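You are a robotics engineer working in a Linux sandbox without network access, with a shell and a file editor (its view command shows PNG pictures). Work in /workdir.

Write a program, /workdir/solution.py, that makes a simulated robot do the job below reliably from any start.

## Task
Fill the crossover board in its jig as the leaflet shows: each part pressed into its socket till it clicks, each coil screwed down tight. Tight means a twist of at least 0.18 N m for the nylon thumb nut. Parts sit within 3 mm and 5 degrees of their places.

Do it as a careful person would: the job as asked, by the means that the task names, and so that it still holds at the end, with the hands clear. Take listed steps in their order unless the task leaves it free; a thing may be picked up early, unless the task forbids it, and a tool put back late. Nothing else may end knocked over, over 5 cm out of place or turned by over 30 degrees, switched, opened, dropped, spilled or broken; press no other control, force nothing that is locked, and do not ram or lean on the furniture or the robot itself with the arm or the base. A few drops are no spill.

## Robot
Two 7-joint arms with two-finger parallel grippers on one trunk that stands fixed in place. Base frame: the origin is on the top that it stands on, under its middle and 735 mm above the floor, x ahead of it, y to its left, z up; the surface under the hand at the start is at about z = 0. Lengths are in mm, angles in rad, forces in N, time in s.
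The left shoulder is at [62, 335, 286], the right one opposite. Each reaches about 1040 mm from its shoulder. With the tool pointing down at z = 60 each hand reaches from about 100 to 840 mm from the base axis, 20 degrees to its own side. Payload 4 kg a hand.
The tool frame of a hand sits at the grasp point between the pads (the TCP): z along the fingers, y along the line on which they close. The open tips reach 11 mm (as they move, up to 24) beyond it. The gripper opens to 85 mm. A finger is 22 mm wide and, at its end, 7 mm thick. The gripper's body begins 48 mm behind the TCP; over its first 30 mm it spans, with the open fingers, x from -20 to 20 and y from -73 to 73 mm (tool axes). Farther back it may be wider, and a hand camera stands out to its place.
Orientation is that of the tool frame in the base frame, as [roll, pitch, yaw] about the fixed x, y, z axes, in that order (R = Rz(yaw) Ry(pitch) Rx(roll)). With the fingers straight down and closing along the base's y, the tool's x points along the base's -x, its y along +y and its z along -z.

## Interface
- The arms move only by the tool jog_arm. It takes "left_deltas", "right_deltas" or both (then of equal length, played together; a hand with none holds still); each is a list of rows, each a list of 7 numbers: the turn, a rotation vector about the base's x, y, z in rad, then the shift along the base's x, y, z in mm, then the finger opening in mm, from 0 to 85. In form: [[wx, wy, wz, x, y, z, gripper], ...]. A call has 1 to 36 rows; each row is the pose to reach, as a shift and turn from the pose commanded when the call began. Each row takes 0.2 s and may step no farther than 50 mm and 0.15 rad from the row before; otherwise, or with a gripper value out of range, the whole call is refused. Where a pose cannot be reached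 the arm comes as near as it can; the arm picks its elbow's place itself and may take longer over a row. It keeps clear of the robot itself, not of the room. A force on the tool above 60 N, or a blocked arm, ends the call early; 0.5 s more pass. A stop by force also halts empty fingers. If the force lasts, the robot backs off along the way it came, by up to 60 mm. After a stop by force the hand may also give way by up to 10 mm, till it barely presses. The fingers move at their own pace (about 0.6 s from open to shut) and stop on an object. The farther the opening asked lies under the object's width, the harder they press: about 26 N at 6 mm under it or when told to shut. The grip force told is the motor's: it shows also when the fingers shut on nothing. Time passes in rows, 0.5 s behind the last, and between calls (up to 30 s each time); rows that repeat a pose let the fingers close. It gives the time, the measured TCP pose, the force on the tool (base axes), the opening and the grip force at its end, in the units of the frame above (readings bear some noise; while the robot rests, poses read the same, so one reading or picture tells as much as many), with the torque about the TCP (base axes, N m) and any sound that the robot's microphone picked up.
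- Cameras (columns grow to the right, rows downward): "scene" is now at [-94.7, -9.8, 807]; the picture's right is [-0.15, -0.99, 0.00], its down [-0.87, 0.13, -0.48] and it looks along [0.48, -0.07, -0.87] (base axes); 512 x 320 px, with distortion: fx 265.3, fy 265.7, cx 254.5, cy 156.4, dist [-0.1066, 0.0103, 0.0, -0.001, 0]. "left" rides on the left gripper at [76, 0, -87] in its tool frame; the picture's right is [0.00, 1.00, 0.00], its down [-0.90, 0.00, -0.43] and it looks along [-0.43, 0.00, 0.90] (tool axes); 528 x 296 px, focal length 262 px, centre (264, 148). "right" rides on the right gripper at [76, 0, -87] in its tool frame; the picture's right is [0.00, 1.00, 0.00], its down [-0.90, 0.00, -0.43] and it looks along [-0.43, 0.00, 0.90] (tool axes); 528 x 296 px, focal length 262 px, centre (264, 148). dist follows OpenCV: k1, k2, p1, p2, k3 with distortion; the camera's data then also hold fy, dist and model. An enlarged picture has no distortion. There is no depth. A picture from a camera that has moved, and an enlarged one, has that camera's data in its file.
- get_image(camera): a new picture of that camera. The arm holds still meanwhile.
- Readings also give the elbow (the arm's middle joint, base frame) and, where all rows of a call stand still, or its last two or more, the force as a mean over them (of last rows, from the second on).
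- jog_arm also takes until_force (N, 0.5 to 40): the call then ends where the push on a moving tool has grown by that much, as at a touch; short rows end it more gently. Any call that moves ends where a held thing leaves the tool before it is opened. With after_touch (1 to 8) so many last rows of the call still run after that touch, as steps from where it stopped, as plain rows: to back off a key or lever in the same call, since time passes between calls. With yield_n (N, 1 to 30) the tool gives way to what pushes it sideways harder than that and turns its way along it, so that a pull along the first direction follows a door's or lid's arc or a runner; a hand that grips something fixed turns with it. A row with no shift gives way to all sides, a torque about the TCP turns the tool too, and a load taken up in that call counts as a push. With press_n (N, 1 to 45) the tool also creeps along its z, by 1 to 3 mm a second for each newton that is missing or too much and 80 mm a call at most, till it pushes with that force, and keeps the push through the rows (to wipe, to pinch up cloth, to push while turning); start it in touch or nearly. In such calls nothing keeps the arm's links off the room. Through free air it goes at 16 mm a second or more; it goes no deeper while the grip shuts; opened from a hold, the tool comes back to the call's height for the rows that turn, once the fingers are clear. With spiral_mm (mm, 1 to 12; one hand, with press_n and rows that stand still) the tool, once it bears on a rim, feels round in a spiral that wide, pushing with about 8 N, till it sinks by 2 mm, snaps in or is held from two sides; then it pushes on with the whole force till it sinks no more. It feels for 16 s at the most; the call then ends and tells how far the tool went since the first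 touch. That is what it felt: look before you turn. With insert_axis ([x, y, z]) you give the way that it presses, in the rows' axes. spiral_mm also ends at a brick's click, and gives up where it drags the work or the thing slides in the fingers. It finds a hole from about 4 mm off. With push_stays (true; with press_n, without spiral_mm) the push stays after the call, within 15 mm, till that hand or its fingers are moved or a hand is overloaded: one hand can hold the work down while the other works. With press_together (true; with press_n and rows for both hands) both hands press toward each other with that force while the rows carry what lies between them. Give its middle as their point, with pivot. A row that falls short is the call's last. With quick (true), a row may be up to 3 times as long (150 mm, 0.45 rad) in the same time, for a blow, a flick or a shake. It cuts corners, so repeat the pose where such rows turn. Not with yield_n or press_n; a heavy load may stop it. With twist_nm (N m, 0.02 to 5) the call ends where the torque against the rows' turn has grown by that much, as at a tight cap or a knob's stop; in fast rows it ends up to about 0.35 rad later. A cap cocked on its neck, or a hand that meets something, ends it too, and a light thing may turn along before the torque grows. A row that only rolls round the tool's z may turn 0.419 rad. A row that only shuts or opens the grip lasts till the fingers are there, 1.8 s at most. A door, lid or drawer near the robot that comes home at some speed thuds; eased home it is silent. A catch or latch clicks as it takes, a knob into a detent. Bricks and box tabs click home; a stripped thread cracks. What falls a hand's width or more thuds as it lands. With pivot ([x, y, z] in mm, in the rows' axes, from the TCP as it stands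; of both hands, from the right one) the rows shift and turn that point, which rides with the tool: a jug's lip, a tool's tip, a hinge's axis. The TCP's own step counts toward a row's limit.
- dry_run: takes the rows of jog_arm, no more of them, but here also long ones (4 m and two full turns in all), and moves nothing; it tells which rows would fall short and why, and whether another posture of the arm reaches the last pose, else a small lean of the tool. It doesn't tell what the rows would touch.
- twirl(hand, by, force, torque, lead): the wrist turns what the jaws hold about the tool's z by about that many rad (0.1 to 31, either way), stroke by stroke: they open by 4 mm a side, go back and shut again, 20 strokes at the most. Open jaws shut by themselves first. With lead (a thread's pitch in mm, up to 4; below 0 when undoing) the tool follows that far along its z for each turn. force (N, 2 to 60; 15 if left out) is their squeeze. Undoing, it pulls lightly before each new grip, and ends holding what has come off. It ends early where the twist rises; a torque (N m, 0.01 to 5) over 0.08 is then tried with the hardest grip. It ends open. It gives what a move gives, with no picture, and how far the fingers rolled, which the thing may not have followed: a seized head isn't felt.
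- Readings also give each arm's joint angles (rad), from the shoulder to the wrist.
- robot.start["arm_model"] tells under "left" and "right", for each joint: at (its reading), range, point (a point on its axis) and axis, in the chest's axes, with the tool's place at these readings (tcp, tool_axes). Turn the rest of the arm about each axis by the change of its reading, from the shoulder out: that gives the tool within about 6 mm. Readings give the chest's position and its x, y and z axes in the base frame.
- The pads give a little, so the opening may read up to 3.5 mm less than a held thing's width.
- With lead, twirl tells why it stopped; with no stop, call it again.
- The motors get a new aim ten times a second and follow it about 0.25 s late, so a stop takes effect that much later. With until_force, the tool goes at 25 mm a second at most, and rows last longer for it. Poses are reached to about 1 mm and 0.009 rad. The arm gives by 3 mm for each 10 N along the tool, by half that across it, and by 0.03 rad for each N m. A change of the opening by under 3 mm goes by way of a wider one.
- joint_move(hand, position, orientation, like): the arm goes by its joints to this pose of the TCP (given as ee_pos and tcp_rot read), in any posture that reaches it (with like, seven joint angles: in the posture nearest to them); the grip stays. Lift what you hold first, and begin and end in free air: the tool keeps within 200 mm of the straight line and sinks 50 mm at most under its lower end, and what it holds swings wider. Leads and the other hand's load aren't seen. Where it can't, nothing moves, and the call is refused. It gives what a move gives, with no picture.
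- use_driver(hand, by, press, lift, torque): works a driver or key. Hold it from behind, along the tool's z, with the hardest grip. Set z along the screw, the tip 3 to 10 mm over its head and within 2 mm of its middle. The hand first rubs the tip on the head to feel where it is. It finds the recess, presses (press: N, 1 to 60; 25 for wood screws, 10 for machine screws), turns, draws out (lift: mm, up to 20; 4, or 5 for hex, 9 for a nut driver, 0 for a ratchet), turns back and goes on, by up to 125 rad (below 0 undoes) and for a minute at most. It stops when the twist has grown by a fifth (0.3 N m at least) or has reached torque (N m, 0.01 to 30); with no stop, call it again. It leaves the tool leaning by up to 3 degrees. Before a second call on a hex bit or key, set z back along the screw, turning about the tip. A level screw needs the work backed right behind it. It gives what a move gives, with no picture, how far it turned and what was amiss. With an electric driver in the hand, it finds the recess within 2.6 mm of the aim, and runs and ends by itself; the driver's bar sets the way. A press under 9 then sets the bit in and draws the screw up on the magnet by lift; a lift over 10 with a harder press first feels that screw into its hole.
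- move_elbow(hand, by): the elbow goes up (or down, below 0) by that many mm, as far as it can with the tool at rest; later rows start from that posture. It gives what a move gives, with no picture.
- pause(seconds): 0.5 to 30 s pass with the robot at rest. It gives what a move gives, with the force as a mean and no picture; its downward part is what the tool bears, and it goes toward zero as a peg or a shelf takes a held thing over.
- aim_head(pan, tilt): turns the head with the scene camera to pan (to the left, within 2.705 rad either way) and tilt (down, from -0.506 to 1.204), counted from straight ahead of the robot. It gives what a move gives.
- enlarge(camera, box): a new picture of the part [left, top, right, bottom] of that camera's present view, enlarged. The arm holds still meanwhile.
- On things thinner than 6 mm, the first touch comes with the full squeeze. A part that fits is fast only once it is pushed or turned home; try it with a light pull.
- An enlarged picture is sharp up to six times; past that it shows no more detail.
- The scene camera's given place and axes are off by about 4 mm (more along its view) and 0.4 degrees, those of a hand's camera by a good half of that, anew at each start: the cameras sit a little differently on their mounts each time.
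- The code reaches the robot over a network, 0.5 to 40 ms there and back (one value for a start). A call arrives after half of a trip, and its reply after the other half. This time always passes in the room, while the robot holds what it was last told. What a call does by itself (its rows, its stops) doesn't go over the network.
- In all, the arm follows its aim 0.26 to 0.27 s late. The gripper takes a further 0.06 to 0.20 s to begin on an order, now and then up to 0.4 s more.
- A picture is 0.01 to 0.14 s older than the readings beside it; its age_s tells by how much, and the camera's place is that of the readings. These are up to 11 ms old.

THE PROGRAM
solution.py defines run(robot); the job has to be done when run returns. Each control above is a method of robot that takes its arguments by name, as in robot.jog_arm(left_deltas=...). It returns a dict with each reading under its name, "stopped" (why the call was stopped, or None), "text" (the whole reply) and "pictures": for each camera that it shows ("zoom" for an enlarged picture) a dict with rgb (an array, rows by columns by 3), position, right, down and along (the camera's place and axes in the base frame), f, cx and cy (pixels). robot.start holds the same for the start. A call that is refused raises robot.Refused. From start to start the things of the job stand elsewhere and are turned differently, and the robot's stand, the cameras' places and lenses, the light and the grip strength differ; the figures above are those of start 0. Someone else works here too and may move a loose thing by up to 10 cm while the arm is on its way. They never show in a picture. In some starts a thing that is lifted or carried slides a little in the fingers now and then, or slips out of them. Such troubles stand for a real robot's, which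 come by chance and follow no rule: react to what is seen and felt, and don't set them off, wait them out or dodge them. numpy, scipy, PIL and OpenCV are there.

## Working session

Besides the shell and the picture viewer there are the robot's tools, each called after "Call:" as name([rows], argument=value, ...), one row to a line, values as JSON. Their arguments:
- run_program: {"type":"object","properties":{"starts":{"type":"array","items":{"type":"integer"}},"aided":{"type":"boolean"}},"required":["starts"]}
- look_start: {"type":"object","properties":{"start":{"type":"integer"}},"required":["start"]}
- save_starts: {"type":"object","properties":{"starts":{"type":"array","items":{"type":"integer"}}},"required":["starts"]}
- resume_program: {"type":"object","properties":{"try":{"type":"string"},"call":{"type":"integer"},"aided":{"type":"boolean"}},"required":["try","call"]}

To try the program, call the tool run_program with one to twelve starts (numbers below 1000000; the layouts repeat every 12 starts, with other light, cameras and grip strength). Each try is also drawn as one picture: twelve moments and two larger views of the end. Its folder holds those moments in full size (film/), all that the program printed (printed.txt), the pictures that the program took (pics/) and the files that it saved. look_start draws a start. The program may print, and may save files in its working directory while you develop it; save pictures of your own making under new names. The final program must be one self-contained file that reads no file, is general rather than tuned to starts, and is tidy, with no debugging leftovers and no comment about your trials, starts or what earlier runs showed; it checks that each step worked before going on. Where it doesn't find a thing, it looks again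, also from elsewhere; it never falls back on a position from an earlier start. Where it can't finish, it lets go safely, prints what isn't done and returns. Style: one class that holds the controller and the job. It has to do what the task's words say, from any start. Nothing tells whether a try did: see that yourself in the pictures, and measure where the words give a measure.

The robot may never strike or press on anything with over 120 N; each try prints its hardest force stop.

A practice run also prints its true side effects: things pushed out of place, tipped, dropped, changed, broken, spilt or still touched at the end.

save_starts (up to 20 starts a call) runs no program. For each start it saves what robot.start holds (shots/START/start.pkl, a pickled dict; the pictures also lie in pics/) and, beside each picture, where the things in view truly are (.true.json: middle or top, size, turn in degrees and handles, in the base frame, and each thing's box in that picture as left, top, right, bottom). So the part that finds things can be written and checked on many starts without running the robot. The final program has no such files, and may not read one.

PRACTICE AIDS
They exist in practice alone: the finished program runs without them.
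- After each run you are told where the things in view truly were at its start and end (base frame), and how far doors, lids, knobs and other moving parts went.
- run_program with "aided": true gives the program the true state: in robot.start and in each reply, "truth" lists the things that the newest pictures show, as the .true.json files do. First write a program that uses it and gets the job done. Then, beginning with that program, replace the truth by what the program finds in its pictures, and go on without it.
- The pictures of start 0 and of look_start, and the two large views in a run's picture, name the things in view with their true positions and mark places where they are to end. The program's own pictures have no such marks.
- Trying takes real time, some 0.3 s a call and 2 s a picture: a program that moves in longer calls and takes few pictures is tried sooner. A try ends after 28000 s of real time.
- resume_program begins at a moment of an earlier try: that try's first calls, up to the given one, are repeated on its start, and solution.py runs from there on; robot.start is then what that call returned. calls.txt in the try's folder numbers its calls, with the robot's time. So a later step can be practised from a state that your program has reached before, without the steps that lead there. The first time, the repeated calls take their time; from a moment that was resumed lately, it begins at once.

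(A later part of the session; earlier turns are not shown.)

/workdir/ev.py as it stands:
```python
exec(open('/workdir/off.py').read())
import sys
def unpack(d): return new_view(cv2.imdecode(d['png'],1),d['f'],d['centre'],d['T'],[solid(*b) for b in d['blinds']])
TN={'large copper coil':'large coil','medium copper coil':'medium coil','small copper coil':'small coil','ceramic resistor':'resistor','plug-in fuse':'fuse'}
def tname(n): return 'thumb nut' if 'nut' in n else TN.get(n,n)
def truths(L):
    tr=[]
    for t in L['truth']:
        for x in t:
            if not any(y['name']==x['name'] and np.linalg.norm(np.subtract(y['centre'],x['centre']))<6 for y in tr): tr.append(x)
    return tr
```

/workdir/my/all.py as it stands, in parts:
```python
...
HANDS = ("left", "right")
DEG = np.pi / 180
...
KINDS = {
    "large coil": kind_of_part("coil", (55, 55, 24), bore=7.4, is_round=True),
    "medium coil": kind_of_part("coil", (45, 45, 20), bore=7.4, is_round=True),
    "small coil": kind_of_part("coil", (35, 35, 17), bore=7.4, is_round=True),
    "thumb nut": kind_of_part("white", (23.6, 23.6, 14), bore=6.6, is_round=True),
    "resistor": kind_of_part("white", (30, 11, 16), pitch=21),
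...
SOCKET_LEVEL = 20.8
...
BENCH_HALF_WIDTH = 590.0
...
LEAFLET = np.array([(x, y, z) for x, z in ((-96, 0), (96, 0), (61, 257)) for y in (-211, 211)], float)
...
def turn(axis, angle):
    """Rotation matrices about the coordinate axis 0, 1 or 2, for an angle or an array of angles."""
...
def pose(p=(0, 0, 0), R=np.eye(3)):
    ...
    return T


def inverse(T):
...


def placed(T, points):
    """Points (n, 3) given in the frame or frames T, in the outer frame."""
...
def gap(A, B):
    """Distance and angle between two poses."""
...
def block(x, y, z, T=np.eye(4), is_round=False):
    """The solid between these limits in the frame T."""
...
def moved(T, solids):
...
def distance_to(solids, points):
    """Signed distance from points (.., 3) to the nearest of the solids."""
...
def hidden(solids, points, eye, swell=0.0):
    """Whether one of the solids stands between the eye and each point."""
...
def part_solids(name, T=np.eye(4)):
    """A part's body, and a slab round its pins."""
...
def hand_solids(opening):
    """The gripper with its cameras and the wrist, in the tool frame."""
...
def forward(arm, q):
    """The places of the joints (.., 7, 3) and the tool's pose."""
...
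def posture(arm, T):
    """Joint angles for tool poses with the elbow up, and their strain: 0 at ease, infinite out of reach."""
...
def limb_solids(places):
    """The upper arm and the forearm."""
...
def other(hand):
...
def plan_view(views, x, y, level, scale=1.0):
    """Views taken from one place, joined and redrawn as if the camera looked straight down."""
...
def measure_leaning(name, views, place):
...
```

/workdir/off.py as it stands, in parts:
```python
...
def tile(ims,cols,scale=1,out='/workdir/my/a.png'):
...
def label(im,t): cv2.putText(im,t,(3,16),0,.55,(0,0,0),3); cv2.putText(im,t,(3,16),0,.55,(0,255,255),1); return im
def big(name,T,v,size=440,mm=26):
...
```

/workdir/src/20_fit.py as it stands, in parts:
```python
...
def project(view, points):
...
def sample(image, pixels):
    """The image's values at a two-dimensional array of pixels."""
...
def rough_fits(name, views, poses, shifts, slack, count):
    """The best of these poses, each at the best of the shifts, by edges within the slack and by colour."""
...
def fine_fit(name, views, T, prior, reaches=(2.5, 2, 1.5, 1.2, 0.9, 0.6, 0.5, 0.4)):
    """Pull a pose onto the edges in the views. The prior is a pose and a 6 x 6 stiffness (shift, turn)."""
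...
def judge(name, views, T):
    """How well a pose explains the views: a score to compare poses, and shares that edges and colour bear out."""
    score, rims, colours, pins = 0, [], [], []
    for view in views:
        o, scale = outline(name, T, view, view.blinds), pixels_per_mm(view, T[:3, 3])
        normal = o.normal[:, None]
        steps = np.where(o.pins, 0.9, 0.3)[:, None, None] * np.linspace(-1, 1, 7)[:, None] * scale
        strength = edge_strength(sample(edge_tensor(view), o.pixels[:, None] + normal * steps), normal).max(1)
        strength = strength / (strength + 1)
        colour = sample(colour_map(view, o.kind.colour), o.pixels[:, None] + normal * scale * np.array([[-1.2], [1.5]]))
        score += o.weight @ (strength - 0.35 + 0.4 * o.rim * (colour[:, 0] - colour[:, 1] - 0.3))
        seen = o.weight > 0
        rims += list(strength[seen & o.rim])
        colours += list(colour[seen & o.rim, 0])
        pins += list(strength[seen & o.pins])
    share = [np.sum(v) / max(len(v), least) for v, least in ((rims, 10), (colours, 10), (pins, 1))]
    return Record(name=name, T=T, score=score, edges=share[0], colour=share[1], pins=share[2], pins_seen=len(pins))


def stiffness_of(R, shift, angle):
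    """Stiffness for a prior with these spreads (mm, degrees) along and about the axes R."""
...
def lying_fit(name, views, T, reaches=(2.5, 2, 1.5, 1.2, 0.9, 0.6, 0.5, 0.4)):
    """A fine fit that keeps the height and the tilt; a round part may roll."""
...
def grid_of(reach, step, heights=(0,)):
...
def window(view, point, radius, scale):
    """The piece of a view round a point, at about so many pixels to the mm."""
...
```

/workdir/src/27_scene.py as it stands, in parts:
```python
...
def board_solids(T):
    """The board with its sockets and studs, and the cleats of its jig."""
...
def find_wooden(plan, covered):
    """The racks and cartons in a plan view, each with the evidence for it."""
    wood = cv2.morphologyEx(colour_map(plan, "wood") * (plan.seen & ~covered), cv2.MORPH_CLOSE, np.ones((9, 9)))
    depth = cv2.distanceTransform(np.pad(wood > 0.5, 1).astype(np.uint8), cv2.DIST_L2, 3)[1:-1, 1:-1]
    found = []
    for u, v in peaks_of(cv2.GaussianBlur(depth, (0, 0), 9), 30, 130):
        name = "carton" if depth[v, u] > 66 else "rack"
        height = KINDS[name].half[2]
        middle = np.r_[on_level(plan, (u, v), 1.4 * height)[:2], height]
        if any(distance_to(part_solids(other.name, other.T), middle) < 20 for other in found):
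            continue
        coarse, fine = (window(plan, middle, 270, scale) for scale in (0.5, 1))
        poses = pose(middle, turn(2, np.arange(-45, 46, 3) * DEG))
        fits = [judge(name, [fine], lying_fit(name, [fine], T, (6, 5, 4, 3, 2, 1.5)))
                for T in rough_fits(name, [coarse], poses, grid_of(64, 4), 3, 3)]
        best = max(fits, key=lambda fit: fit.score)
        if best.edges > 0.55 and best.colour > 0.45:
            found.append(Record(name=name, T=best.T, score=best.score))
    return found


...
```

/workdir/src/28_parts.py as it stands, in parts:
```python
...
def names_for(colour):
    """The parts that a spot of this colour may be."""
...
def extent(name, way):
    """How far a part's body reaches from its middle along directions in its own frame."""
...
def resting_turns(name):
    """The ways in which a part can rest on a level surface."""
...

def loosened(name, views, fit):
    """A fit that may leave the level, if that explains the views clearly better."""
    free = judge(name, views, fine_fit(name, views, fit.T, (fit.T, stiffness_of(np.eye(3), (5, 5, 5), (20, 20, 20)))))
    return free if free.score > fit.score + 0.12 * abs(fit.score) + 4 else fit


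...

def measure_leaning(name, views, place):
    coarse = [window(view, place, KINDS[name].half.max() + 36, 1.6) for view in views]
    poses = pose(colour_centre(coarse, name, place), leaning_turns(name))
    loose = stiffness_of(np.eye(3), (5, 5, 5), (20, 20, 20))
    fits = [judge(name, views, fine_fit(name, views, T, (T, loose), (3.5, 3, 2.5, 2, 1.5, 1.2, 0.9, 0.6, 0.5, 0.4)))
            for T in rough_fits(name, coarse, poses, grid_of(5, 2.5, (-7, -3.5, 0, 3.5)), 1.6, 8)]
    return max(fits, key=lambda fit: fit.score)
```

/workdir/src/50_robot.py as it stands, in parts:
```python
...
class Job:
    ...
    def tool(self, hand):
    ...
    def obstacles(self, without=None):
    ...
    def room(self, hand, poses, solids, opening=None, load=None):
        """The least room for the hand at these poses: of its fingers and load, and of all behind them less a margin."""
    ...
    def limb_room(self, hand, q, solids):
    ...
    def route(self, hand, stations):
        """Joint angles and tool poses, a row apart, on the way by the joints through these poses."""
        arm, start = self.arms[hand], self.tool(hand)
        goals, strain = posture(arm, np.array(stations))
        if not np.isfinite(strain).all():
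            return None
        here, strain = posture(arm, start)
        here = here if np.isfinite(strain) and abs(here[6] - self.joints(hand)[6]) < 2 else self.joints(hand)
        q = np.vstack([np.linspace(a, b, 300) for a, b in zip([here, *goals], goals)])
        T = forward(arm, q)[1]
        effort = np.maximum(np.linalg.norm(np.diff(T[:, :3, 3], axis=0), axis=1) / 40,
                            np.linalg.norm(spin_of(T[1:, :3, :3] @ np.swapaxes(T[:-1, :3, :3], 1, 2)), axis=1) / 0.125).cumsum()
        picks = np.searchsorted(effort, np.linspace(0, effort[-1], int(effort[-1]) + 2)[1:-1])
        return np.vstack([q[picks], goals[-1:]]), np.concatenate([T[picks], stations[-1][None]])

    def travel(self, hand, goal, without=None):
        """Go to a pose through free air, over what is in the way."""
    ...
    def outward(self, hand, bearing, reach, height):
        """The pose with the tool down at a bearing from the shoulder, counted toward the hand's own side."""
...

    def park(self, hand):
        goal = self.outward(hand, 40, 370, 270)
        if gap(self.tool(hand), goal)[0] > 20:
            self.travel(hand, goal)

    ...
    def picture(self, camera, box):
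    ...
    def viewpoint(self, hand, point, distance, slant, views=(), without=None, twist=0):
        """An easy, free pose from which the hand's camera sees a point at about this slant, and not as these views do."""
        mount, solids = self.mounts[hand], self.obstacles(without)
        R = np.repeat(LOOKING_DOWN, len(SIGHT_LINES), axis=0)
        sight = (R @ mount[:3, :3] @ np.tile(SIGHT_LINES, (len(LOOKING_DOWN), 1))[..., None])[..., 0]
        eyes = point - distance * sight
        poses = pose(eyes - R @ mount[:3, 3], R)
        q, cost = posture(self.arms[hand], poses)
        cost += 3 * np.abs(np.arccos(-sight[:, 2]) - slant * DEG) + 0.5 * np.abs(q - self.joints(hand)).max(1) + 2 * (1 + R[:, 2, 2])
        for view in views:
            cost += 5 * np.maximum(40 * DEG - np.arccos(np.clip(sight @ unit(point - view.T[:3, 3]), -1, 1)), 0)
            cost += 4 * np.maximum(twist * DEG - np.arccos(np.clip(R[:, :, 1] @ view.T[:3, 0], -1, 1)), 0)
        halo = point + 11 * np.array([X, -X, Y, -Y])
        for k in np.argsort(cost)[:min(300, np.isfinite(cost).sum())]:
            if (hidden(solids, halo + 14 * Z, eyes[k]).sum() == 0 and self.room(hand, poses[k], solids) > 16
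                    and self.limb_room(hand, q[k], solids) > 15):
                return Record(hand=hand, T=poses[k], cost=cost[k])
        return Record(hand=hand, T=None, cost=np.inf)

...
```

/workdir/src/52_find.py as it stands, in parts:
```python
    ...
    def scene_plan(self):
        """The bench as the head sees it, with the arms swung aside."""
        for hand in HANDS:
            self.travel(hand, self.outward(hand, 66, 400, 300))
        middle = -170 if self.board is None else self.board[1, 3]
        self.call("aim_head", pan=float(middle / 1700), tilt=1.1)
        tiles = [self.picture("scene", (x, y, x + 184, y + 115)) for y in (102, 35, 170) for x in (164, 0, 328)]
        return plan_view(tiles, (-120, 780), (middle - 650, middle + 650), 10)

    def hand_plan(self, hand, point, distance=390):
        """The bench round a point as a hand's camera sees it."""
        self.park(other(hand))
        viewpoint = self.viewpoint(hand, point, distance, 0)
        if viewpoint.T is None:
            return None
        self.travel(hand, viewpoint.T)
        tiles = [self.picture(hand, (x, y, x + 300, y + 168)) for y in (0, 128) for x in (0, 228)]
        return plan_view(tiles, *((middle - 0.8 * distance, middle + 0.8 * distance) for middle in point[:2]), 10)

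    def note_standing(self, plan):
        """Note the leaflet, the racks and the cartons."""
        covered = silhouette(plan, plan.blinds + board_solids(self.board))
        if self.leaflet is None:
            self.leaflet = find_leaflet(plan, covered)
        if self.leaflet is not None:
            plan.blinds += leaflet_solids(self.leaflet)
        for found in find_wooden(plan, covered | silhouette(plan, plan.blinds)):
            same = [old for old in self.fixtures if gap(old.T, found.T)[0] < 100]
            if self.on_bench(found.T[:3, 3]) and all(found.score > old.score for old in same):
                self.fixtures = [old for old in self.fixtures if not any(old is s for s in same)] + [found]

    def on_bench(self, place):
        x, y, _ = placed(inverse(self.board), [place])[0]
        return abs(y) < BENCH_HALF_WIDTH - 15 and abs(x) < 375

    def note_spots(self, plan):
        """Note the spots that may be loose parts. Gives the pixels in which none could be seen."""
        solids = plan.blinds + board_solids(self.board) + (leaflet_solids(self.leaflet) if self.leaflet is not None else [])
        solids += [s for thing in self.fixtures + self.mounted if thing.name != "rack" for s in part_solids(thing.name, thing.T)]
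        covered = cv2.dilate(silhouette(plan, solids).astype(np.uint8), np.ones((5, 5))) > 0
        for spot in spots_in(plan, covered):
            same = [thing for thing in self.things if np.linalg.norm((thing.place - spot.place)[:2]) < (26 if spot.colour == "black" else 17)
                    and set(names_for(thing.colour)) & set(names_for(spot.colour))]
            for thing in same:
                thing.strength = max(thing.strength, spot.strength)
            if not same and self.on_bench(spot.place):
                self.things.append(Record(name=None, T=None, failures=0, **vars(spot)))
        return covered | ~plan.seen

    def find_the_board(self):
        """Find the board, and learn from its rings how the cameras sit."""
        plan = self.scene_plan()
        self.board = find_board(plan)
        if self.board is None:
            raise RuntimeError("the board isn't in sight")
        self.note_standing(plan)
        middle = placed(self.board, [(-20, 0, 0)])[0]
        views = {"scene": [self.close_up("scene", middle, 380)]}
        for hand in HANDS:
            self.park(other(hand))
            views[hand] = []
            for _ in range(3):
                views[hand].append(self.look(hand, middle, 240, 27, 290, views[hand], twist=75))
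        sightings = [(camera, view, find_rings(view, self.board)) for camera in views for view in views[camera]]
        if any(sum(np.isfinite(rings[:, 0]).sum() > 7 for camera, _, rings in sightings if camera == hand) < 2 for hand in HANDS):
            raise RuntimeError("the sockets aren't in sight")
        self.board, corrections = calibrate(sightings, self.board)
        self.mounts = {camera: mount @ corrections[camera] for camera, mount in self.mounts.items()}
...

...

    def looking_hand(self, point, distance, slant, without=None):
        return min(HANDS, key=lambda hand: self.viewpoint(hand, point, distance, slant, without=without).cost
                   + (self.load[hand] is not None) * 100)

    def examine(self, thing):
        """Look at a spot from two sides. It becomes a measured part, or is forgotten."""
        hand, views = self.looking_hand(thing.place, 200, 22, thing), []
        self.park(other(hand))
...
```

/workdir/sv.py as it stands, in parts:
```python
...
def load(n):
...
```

View /workdir/my/a.png

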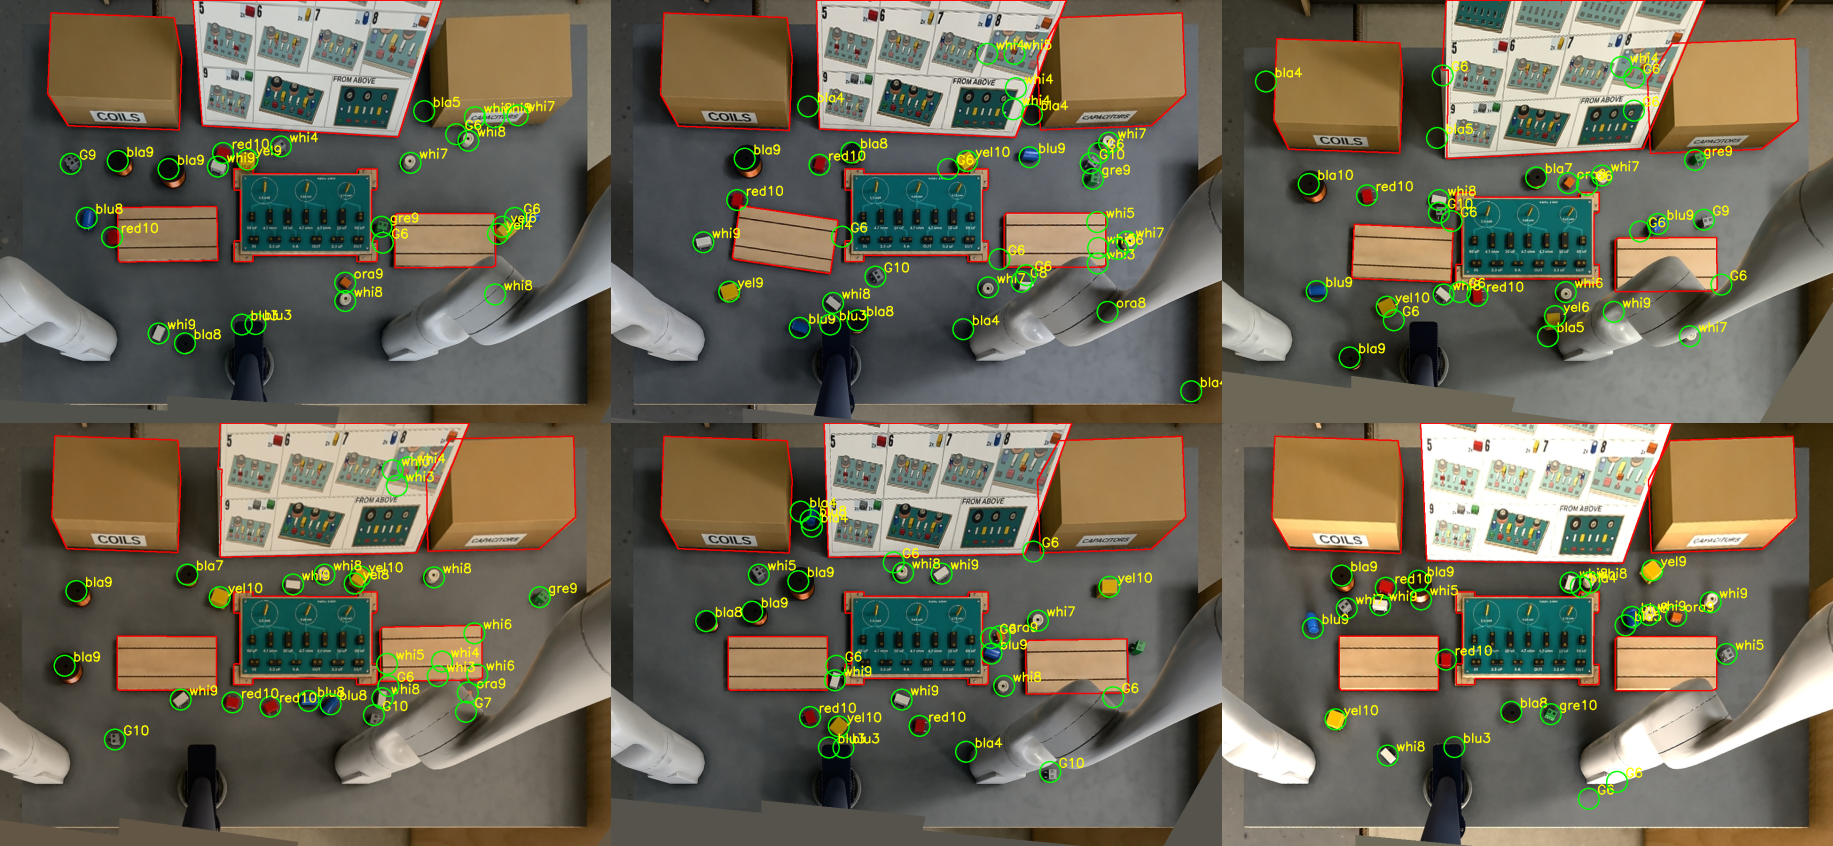

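```bash
cd /workdir; python3 - <<'E'
def sub(f,a,b):
    s=open(f).read(); assert a in s,(f,a); open(f,'w').write(s.replace(a,b))
def between(f,a,b,new):
    s=open(f).read(); i=s.index(a); j=s.index(b,i) if b else len(s); open(f,'w').write(s[:i]+new+s[j:])
sub('src/27_scene.py','best.edges > 0.55 and best.colour > 0.45','best.edges > (0.42 if name == "carton" else 0.55) and best.colour > 0.4')
f='src/50_robot.py'
sub(f,'np.linspace(a, b, 300)','np.linspace(a, b, 600)'); sub(f,'/ 0.125)','/ 0.12)')
between(f,'    def park(self','    # ----','''    def rest_pose(self, hand):
        return self.outward(hand, 66, 400, 300)

    def resting_solids(self, hand):
        q, _ = posture(self.arms[hand], self.rest_pose(hand))
        return limb_solids(forward(self.arms[hand], q)[0]) + moved(self.rest_pose(hand), hand_solids(85))

    def park(self, hand):
        if gap(self.tool(hand), self.rest_pose(hand))[0] > 20:
            self.travel(hand, self.rest_pose(hand))

''')
sub(f,'mount, solids = self.mounts[hand], self.obstacles(without)','mount, solids = self.mounts[hand], self.obstacles(without) + self.resting_solids(other(hand))')
between(f,'        halo = point','                return Record(hand','''        halo = np.broadcast_to(point + 12 * np.array([X, -X, Y, -Y, 0 * X]) + 6 * Z, (len(eyes), 5, 3))
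        screens = [s for s in solids if 0 < distance_to([s], point) < distance]
        cost += hidden(screens, halo, eyes[:, None]) @ [0.7, 0.7, 0.7, 0.7, 4] + np.linalg.norm(point - self.arms[hand].shoulder) / 250
        for k in np.argsort(cost)[:min(400, np.isfinite(cost).sum())]:
            if self.room(hand, poses[k], solids) > 16 and self.limb_room(hand, q[k], solids) > 20:
''')
f='src/52_find.py'
sub(f,'self.travel(hand, self.outward(hand, 66, 400, 300))','self.park(hand)')
between(f,'    def on_bench','    def note_spots','''    def on_bench(self, places):
        local = np.abs(placed(inverse(self.board), np.reshape(places, (-1, 3))))
        return (local[:, 1] < BENCH_HALF_WIDTH - 15) & (local[:, 0] < 375)

    def in_the_open(self, places, margin=0.0):
        """Whether places lie on the bench and not under the leaflet, in a carton or in the robot."""
        solids = self.trunk + [s for thing in self.fixtures if thing.name == "carton" for s in part_solids(thing.name, thing.T)]
        if self.leaflet is not None:
            solids.append(block(*np.stack([LEAFLET.min(0), LEAFLET.max(0)], 1), self.leaflet))
        return self.on_bench(places) & (distance_to(solids, np.reshape(places, (-1, 3))) > margin)

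''')
sub(f,'if self.on_bench(found.T[:3, 3]) and','if self.on_bench(found.T[:3, 3])[0] and')
sub(f,'if not same and self.on_bench(spot.place):','if not same and self.in_the_open(spot.place)[0]:')
sub(f,'Gives the pixels in which none could be seen.','Gives the pixels in which they could be seen.')
sub(f,'return covered | ~plan.seen','return cv2.erode((plan.seen & ~covered).astype(np.uint8), np.ones((15, 15)), borderValue=0)')
between(f,'        plan = self.scene_plan()\n        self.note_standing(plan)\n        unseen','    def looking_hand','''        places = placed(self.board, [(x, y, 10 - SOCKET_LEVEL) for x in range(-330, 210, 15) for y in range(-540, 541, 15)])
        plan = self.scene_plan()
        self.note_standing(plan)
        seen = self.note_spots(plan)
        unseen = places[self.in_the_open(places, 25) & (distance_to(board_solids(self.board), places) > 25)]
        unseen = unseen if everywhere else unseen[sample(seen, project(plan, unseen)[None])[0] == 0]
        for _ in range(12 if everywhere else 3):
            near = np.linalg.norm(unseen[:, None] - unseen, axis=-1) < 150
            if not len(unseen) or near.sum(1).max() < 45:
                break
            cluster = near[near.sum(1).argmax()]
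            plan, seen = self.scan(unseen[cluster].mean(0))
            covered = sample(seen, project(plan, unseen)[None])[0] > 0
            unseen = unseen[~covered & ~cluster] if covered[cluster].mean() < 0.5 else unseen[~covered]

    def scan(self, point, distance=390):
        """Look for things round a point with a hand's camera."""
        hand = self.looking_hand(point, distance, 0)
        self.park(other(hand))
        self.travel(hand, self.viewpoint(hand, point, distance, 0).T)
        tiles = [self.picture(hand, (x, y, x + 300, y + 168)) for y in (0, 128) for x in (0, 228)]
        plan = plan_view(tiles, *((middle - 0.8 * distance, middle + 0.8 * distance) for middle in point[:2]), 10)
        self.note_standing(plan)
        return plan, self.note_spots(plan)

''')
between(f,'    def hand_plan','    def note_standing','')
between(f,'    def looking_hand','    def examine','''    def looking_hand(self, point, distance, slant, without=None):
        costs = {hand: self.viewpoint(hand, point, distance, slant, without=without).cost for hand in HANDS if not self.load[hand]}
        if not np.isfinite(min(costs.values(), default=np.inf)):
            raise RuntimeError(f"no camera has a view of {np.round(point)}")
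        return min(costs, key=costs.get)

''')
f='src/28_parts.py'
between(f,'def loosened','def measure_leaning','''def lowest(name, T):
    return T[2, 3] - extent(name, T[2, :3])


def loosened(name, views, fit):
    """A fit that may leave the level, if that explains the views clearly better."""
    free = judge(name, views, fine_fit(name, views, fit.T, (fit.T, stiffness_of(np.eye(3), (5, 5, 5), (20, 20, 20)))))
    return free if free.score > fit.score + 0.12 * abs(fit.score) + 4 and lowest(name, free.T) > -1 else fit


def polished(name, views, fit):
    """The best of the level fits right round this one."""
    close = [window(view, fit.T[:3, 3], KINDS[name].half.max() + 16, 4) for view in views]
    poses = pose(fit.T[:3, 3], turn(2, np.arange(-4, 5) * DEG) @ fit.T[:3, :3])
    fits = [judge(name, views, lying_fit(name, views, T, (0.7, 0.5, 0.4))) for T in rough_fits(name, close, poses, grid_of(2.4, 0.4), 0.3, 3)]
    return max([fit] + fits, key=lambda fit: fit.score)


def measure(name, views, place, levels=(0,), taken=()):
    """The pose of a part near a place that explains the views best, if it rests on one of these levels."""
    coarse, fits = [window(view, place, KINDS[name].half.max() + 36, 2.2) for view in views], []
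    shifts = grid_of(18, 1.5)
    shifts = shifts[(np.linalg.norm(shifts, axis=1) < 20) & ((distance_to(taken, place + shifts) > 3) | ~shifts.any(1))]
    for level, turns in product(levels, resting_turns(name)):
        poses = pose(np.r_[place[:2], level + extent(name, turns[0, 2])], turns)
        fits += [judge(name, views, lying_fit(name, views, T))
                 for T in rough_fits(name, coarse, poses, shifts, 1.0, 4 if len(turns) > 1 and not fits else 1)]
    fits.sort(key=lambda fit: -fit.score)
    return loosened(name, views, max((polished(name, views, fit) for fit in fits[:2]), key=lambda fit: fit.score))


''')
f='src/20_fit.py'
sub(f,'score, rims, colours, pins = 0, [], [], []','score, weight, rims, colours, pins = 0, 1, [], [], []')
sub(f,'        seen = o.weight > 0\n','        weight, seen = weight + o.weight.sum(), o.weight > 0\n')
sub(f,'score=score, edges','score=score, quality=score / weight, edges')
E
cat > t12.py <<'E'
exec(open('/workdir/ev.py').read())
from multiprocessing import Pool
cv2.setNumThreads(1)
def one(r):
    L=pickle.load(open(r+'/log.pkl','rb')); out=[]
    for k,e in enumerate(L['log']):
        th=e['thing']; V=[unpack(v) for v in e['views']]
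        F=sorted([measure(n,V,th['place']) for n in names_for(th['colour'])],key=lambda f:-f.score); out.append((r,k,th,[vars(f) for f in F]))
    return out,truths(L)
if __name__=='__main__':
    t=time.time(); R=Pool(2).map(one,['runs/011_start12']+sorted(glob.glob('runs/013*'))); pickle.dump(R,open('my/fits.pkl','wb')); print(time.time()-t)
E
cat > t13.py <<'E'
exec(open('/workdir/ev.py').read())
R=pickle.load(open('my/fits.pkl','rb')); good=[];bad=[];rest=[]
for out,tr in R:
    for r,k,th,F in out:
        f=Record(**F[0]); c=f.T[:3,3]-(3*f.T[:3,2] if KINDS[f.name].pitch else 0)
        x=min(tr,key=lambda x:np.linalg.norm(x['centre']-th['place'])); d=np.linalg.norm(x['centre']-th['place']); e=np.linalg.norm(c-x['centre'])
        row=(r[-2:],k,th['colour'],round(th['strength'],1),f.name[:8],int(f.score),*np.round([f.quality,f.edges,f.colour,f.pins],2).tolist(),tname(x['name'])[:8] if d<22 else '',round(e,1) if d<22 else '',x['tilt'] if d<22 else '')
        (good if e<1.3 and tname(x['name'])==f.name else bad if d<22 else rest).append(row)
print(len(good),len(bad),len(rest))
print('lowest good'); [print(*g) for g in sorted(good,key=lambda g:g[6])[:12]]
print('bad'); [print(*g) for g in bad]
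print('rest',[(g[0],g[1],g[4],g[5],g[6]) for g in sorted(rest,key=lambda g:-g[6]) if .15<g[6]<.42],[g[4][:3] for g in rest if g[6]>=.42])
E
OMP_NUM_THREADS=1 OPENBLAS_NUM_THREADS=1 python3 t12.py && python3 t13.py
```

```text
287.3024022579193
182 5 90
lowest good
19 15 grey 0.9 grey ter 53 0.42 0.75 0.5 0.95 grey ter 0.2 90
21 17 grey 0.9 grey ter 55 0.43 0.69 0.66 0.92 grey ter 0.9 90
20 8 black 0.8 medium c 52 0.44 0.68 0.89 0.0 medium c 0.9 0
18 8 white 0.5 grey ter 62 0.47 0.79 0.63 0.94 grey ter 0.5 90
21 7 grey 1.0 grey ter 61 0.47 0.73 0.61 0.95 grey ter 0.5 90
14 3 grey 1.0 grey ter 58 0.48 0.74 0.62 0.87 grey ter 0.6 90
13 14 grey 1.0 grey ter 55 0.49 0.77 0.62 0.8 grey ter 0.2 90
14 8 grey 1.0 grey ter 55 0.49 0.79 0.59 0.95 grey ter 0.4 90
14 10 black 0.7 small co 59 0.49 0.79 0.72 0.0 small co 1.0 0
23 6 grey 1.0 grey ter 59 0.5 0.79 0.65 0.91 grey ter 0.3 90
18 15 black 0.9 medium c 60 0.51 0.8 0.85 0.0 medium c 0.9 0
20 7 grey 1.0 grey ter 61 0.51 0.74 0.68 0.94 grey ter 1.0 90
bad
12 10 grey 0.9 grey ter 63 0.53 0.81 0.67 0.95 grey ter 1.6 90
13 7 grey 0.6 grey ter 8 0.08 0.64 0.09 0.49 fuse 6.5 90
14 11 yellow 0.9 yellow c 44 0.36 0.68 0.98 0.49 yellow c 5.6 68
16 27 red 1.0 red capa 47 0.62 0.8 1.0 0.0 red capa 4.5 111
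17 21 yellow 1.0 yellow c 54 0.4 0.63 0.88 0.87 yellow c 6.1 85
rest [('23', 11, 'resistor', 4, 0.36), ('12', 12, 'thumb nu', 25, 0.3), ('23', 8, 'thumb nu', 23, 0.24), ('16', 6, 'thumb nu', 18, 0.21), ('13', 4, 'thumb nu', 21, 0.18), ('19', 16, 'resistor', 19, 0.18), ('14', 16, 'resistor', 5, 0.17), ('20', 23, 'thumb nu', 15, 0.16)] ['thu', 'thu', 'thu', 'thu', 'thu', 'thu', 'thu', 'thu', 'thu', 'thu', 'thu', 'thu', 'thu', 'thu', 'thu', 'res', 'thu', 'thu', 'thu', 'thu', 'thu', 'res', 'thu']
```

```bash
cd /workdir; cat > t14.py <<'E'
exec(open('/workdir/ev.py').read())
R=pickle.load(open('my/fits.pkl','rb')); ims=[]
for out,tr in R:
    L=None
    for r,k,th,F in out:
        f=Record(**F[0]); kd=KINDS[f.name]
        tilted=np.abs(f.T[2,:3]).max()<.999 and not kd.is_round or kd.is_round and .03<abs(f.T[2,2])<.999
        if f.quality>.33 and (tilted or (r[-2:],k) in (('14',11),('16',27),('17',21),('12',10),('22',-1))):
            L=L or pickle.load(open(r+'/log.pkl','rb')); V=[unpack(v) for v in L['log'][k]['views']]; t=time.time(); g=measure_leaning(f.name,V,th['place'])
            x=min(tr,key=lambda x:np.linalg.norm(x['centre']-th['place']))
            print(r[-2:],k,f.name,int(f.score),round(f.quality,2),f.T[2,:3],'->',int(g.score),round(g.quality,2),g.T[2,:3],g.T[:3,3]-3*g.T[:3,2]-x['centre'],x['tilt'],round(lowest(f.name,g.T),1),round(time.time()-t,1))
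            ims+=[label(big(f.name,T,v,230,30),f'{r[-2:]} {k}') for T in (f.T,g.T) for v in V]
tile(ims,8,1)
E
python3 t14.py
```

```text
12 10 grey terminal block 63 0.53 [0.01 1.   0.06] -> -13 -0.11 [ 0.81  0.52 -0.26] [ -0.96 -11.6   -4.71] 90 -12.9 0.5
14 11 yellow capacitor 44 0.36 [-1. -0.  0.] -> 96 0.73 [-0.02  0.94  0.35] [0.17 0.1  0.39] 68 -0.2 0.9
16 20 yellow capacitor 84 0.73 [0.02 0.96 0.29] -> 92 0.76 [-0.01  0.95  0.31] [ 0.14 -0.34  0.47] 70 0.3 0.8
16 27 red capacitor 47 0.62 [ 0.  1. -0.] -> 62 0.72 [ 0.03  0.92 -0.4 ] [-0.    0.26 -1.13] 111 -1.8 0.7
17 21 yellow capacitor 54 0.4 [ 0.  1. -0.] -> 101 0.73 [-0.32  0.94  0.05] [-0.67  0.69 -1.38] 85 -0.6 0.9
```

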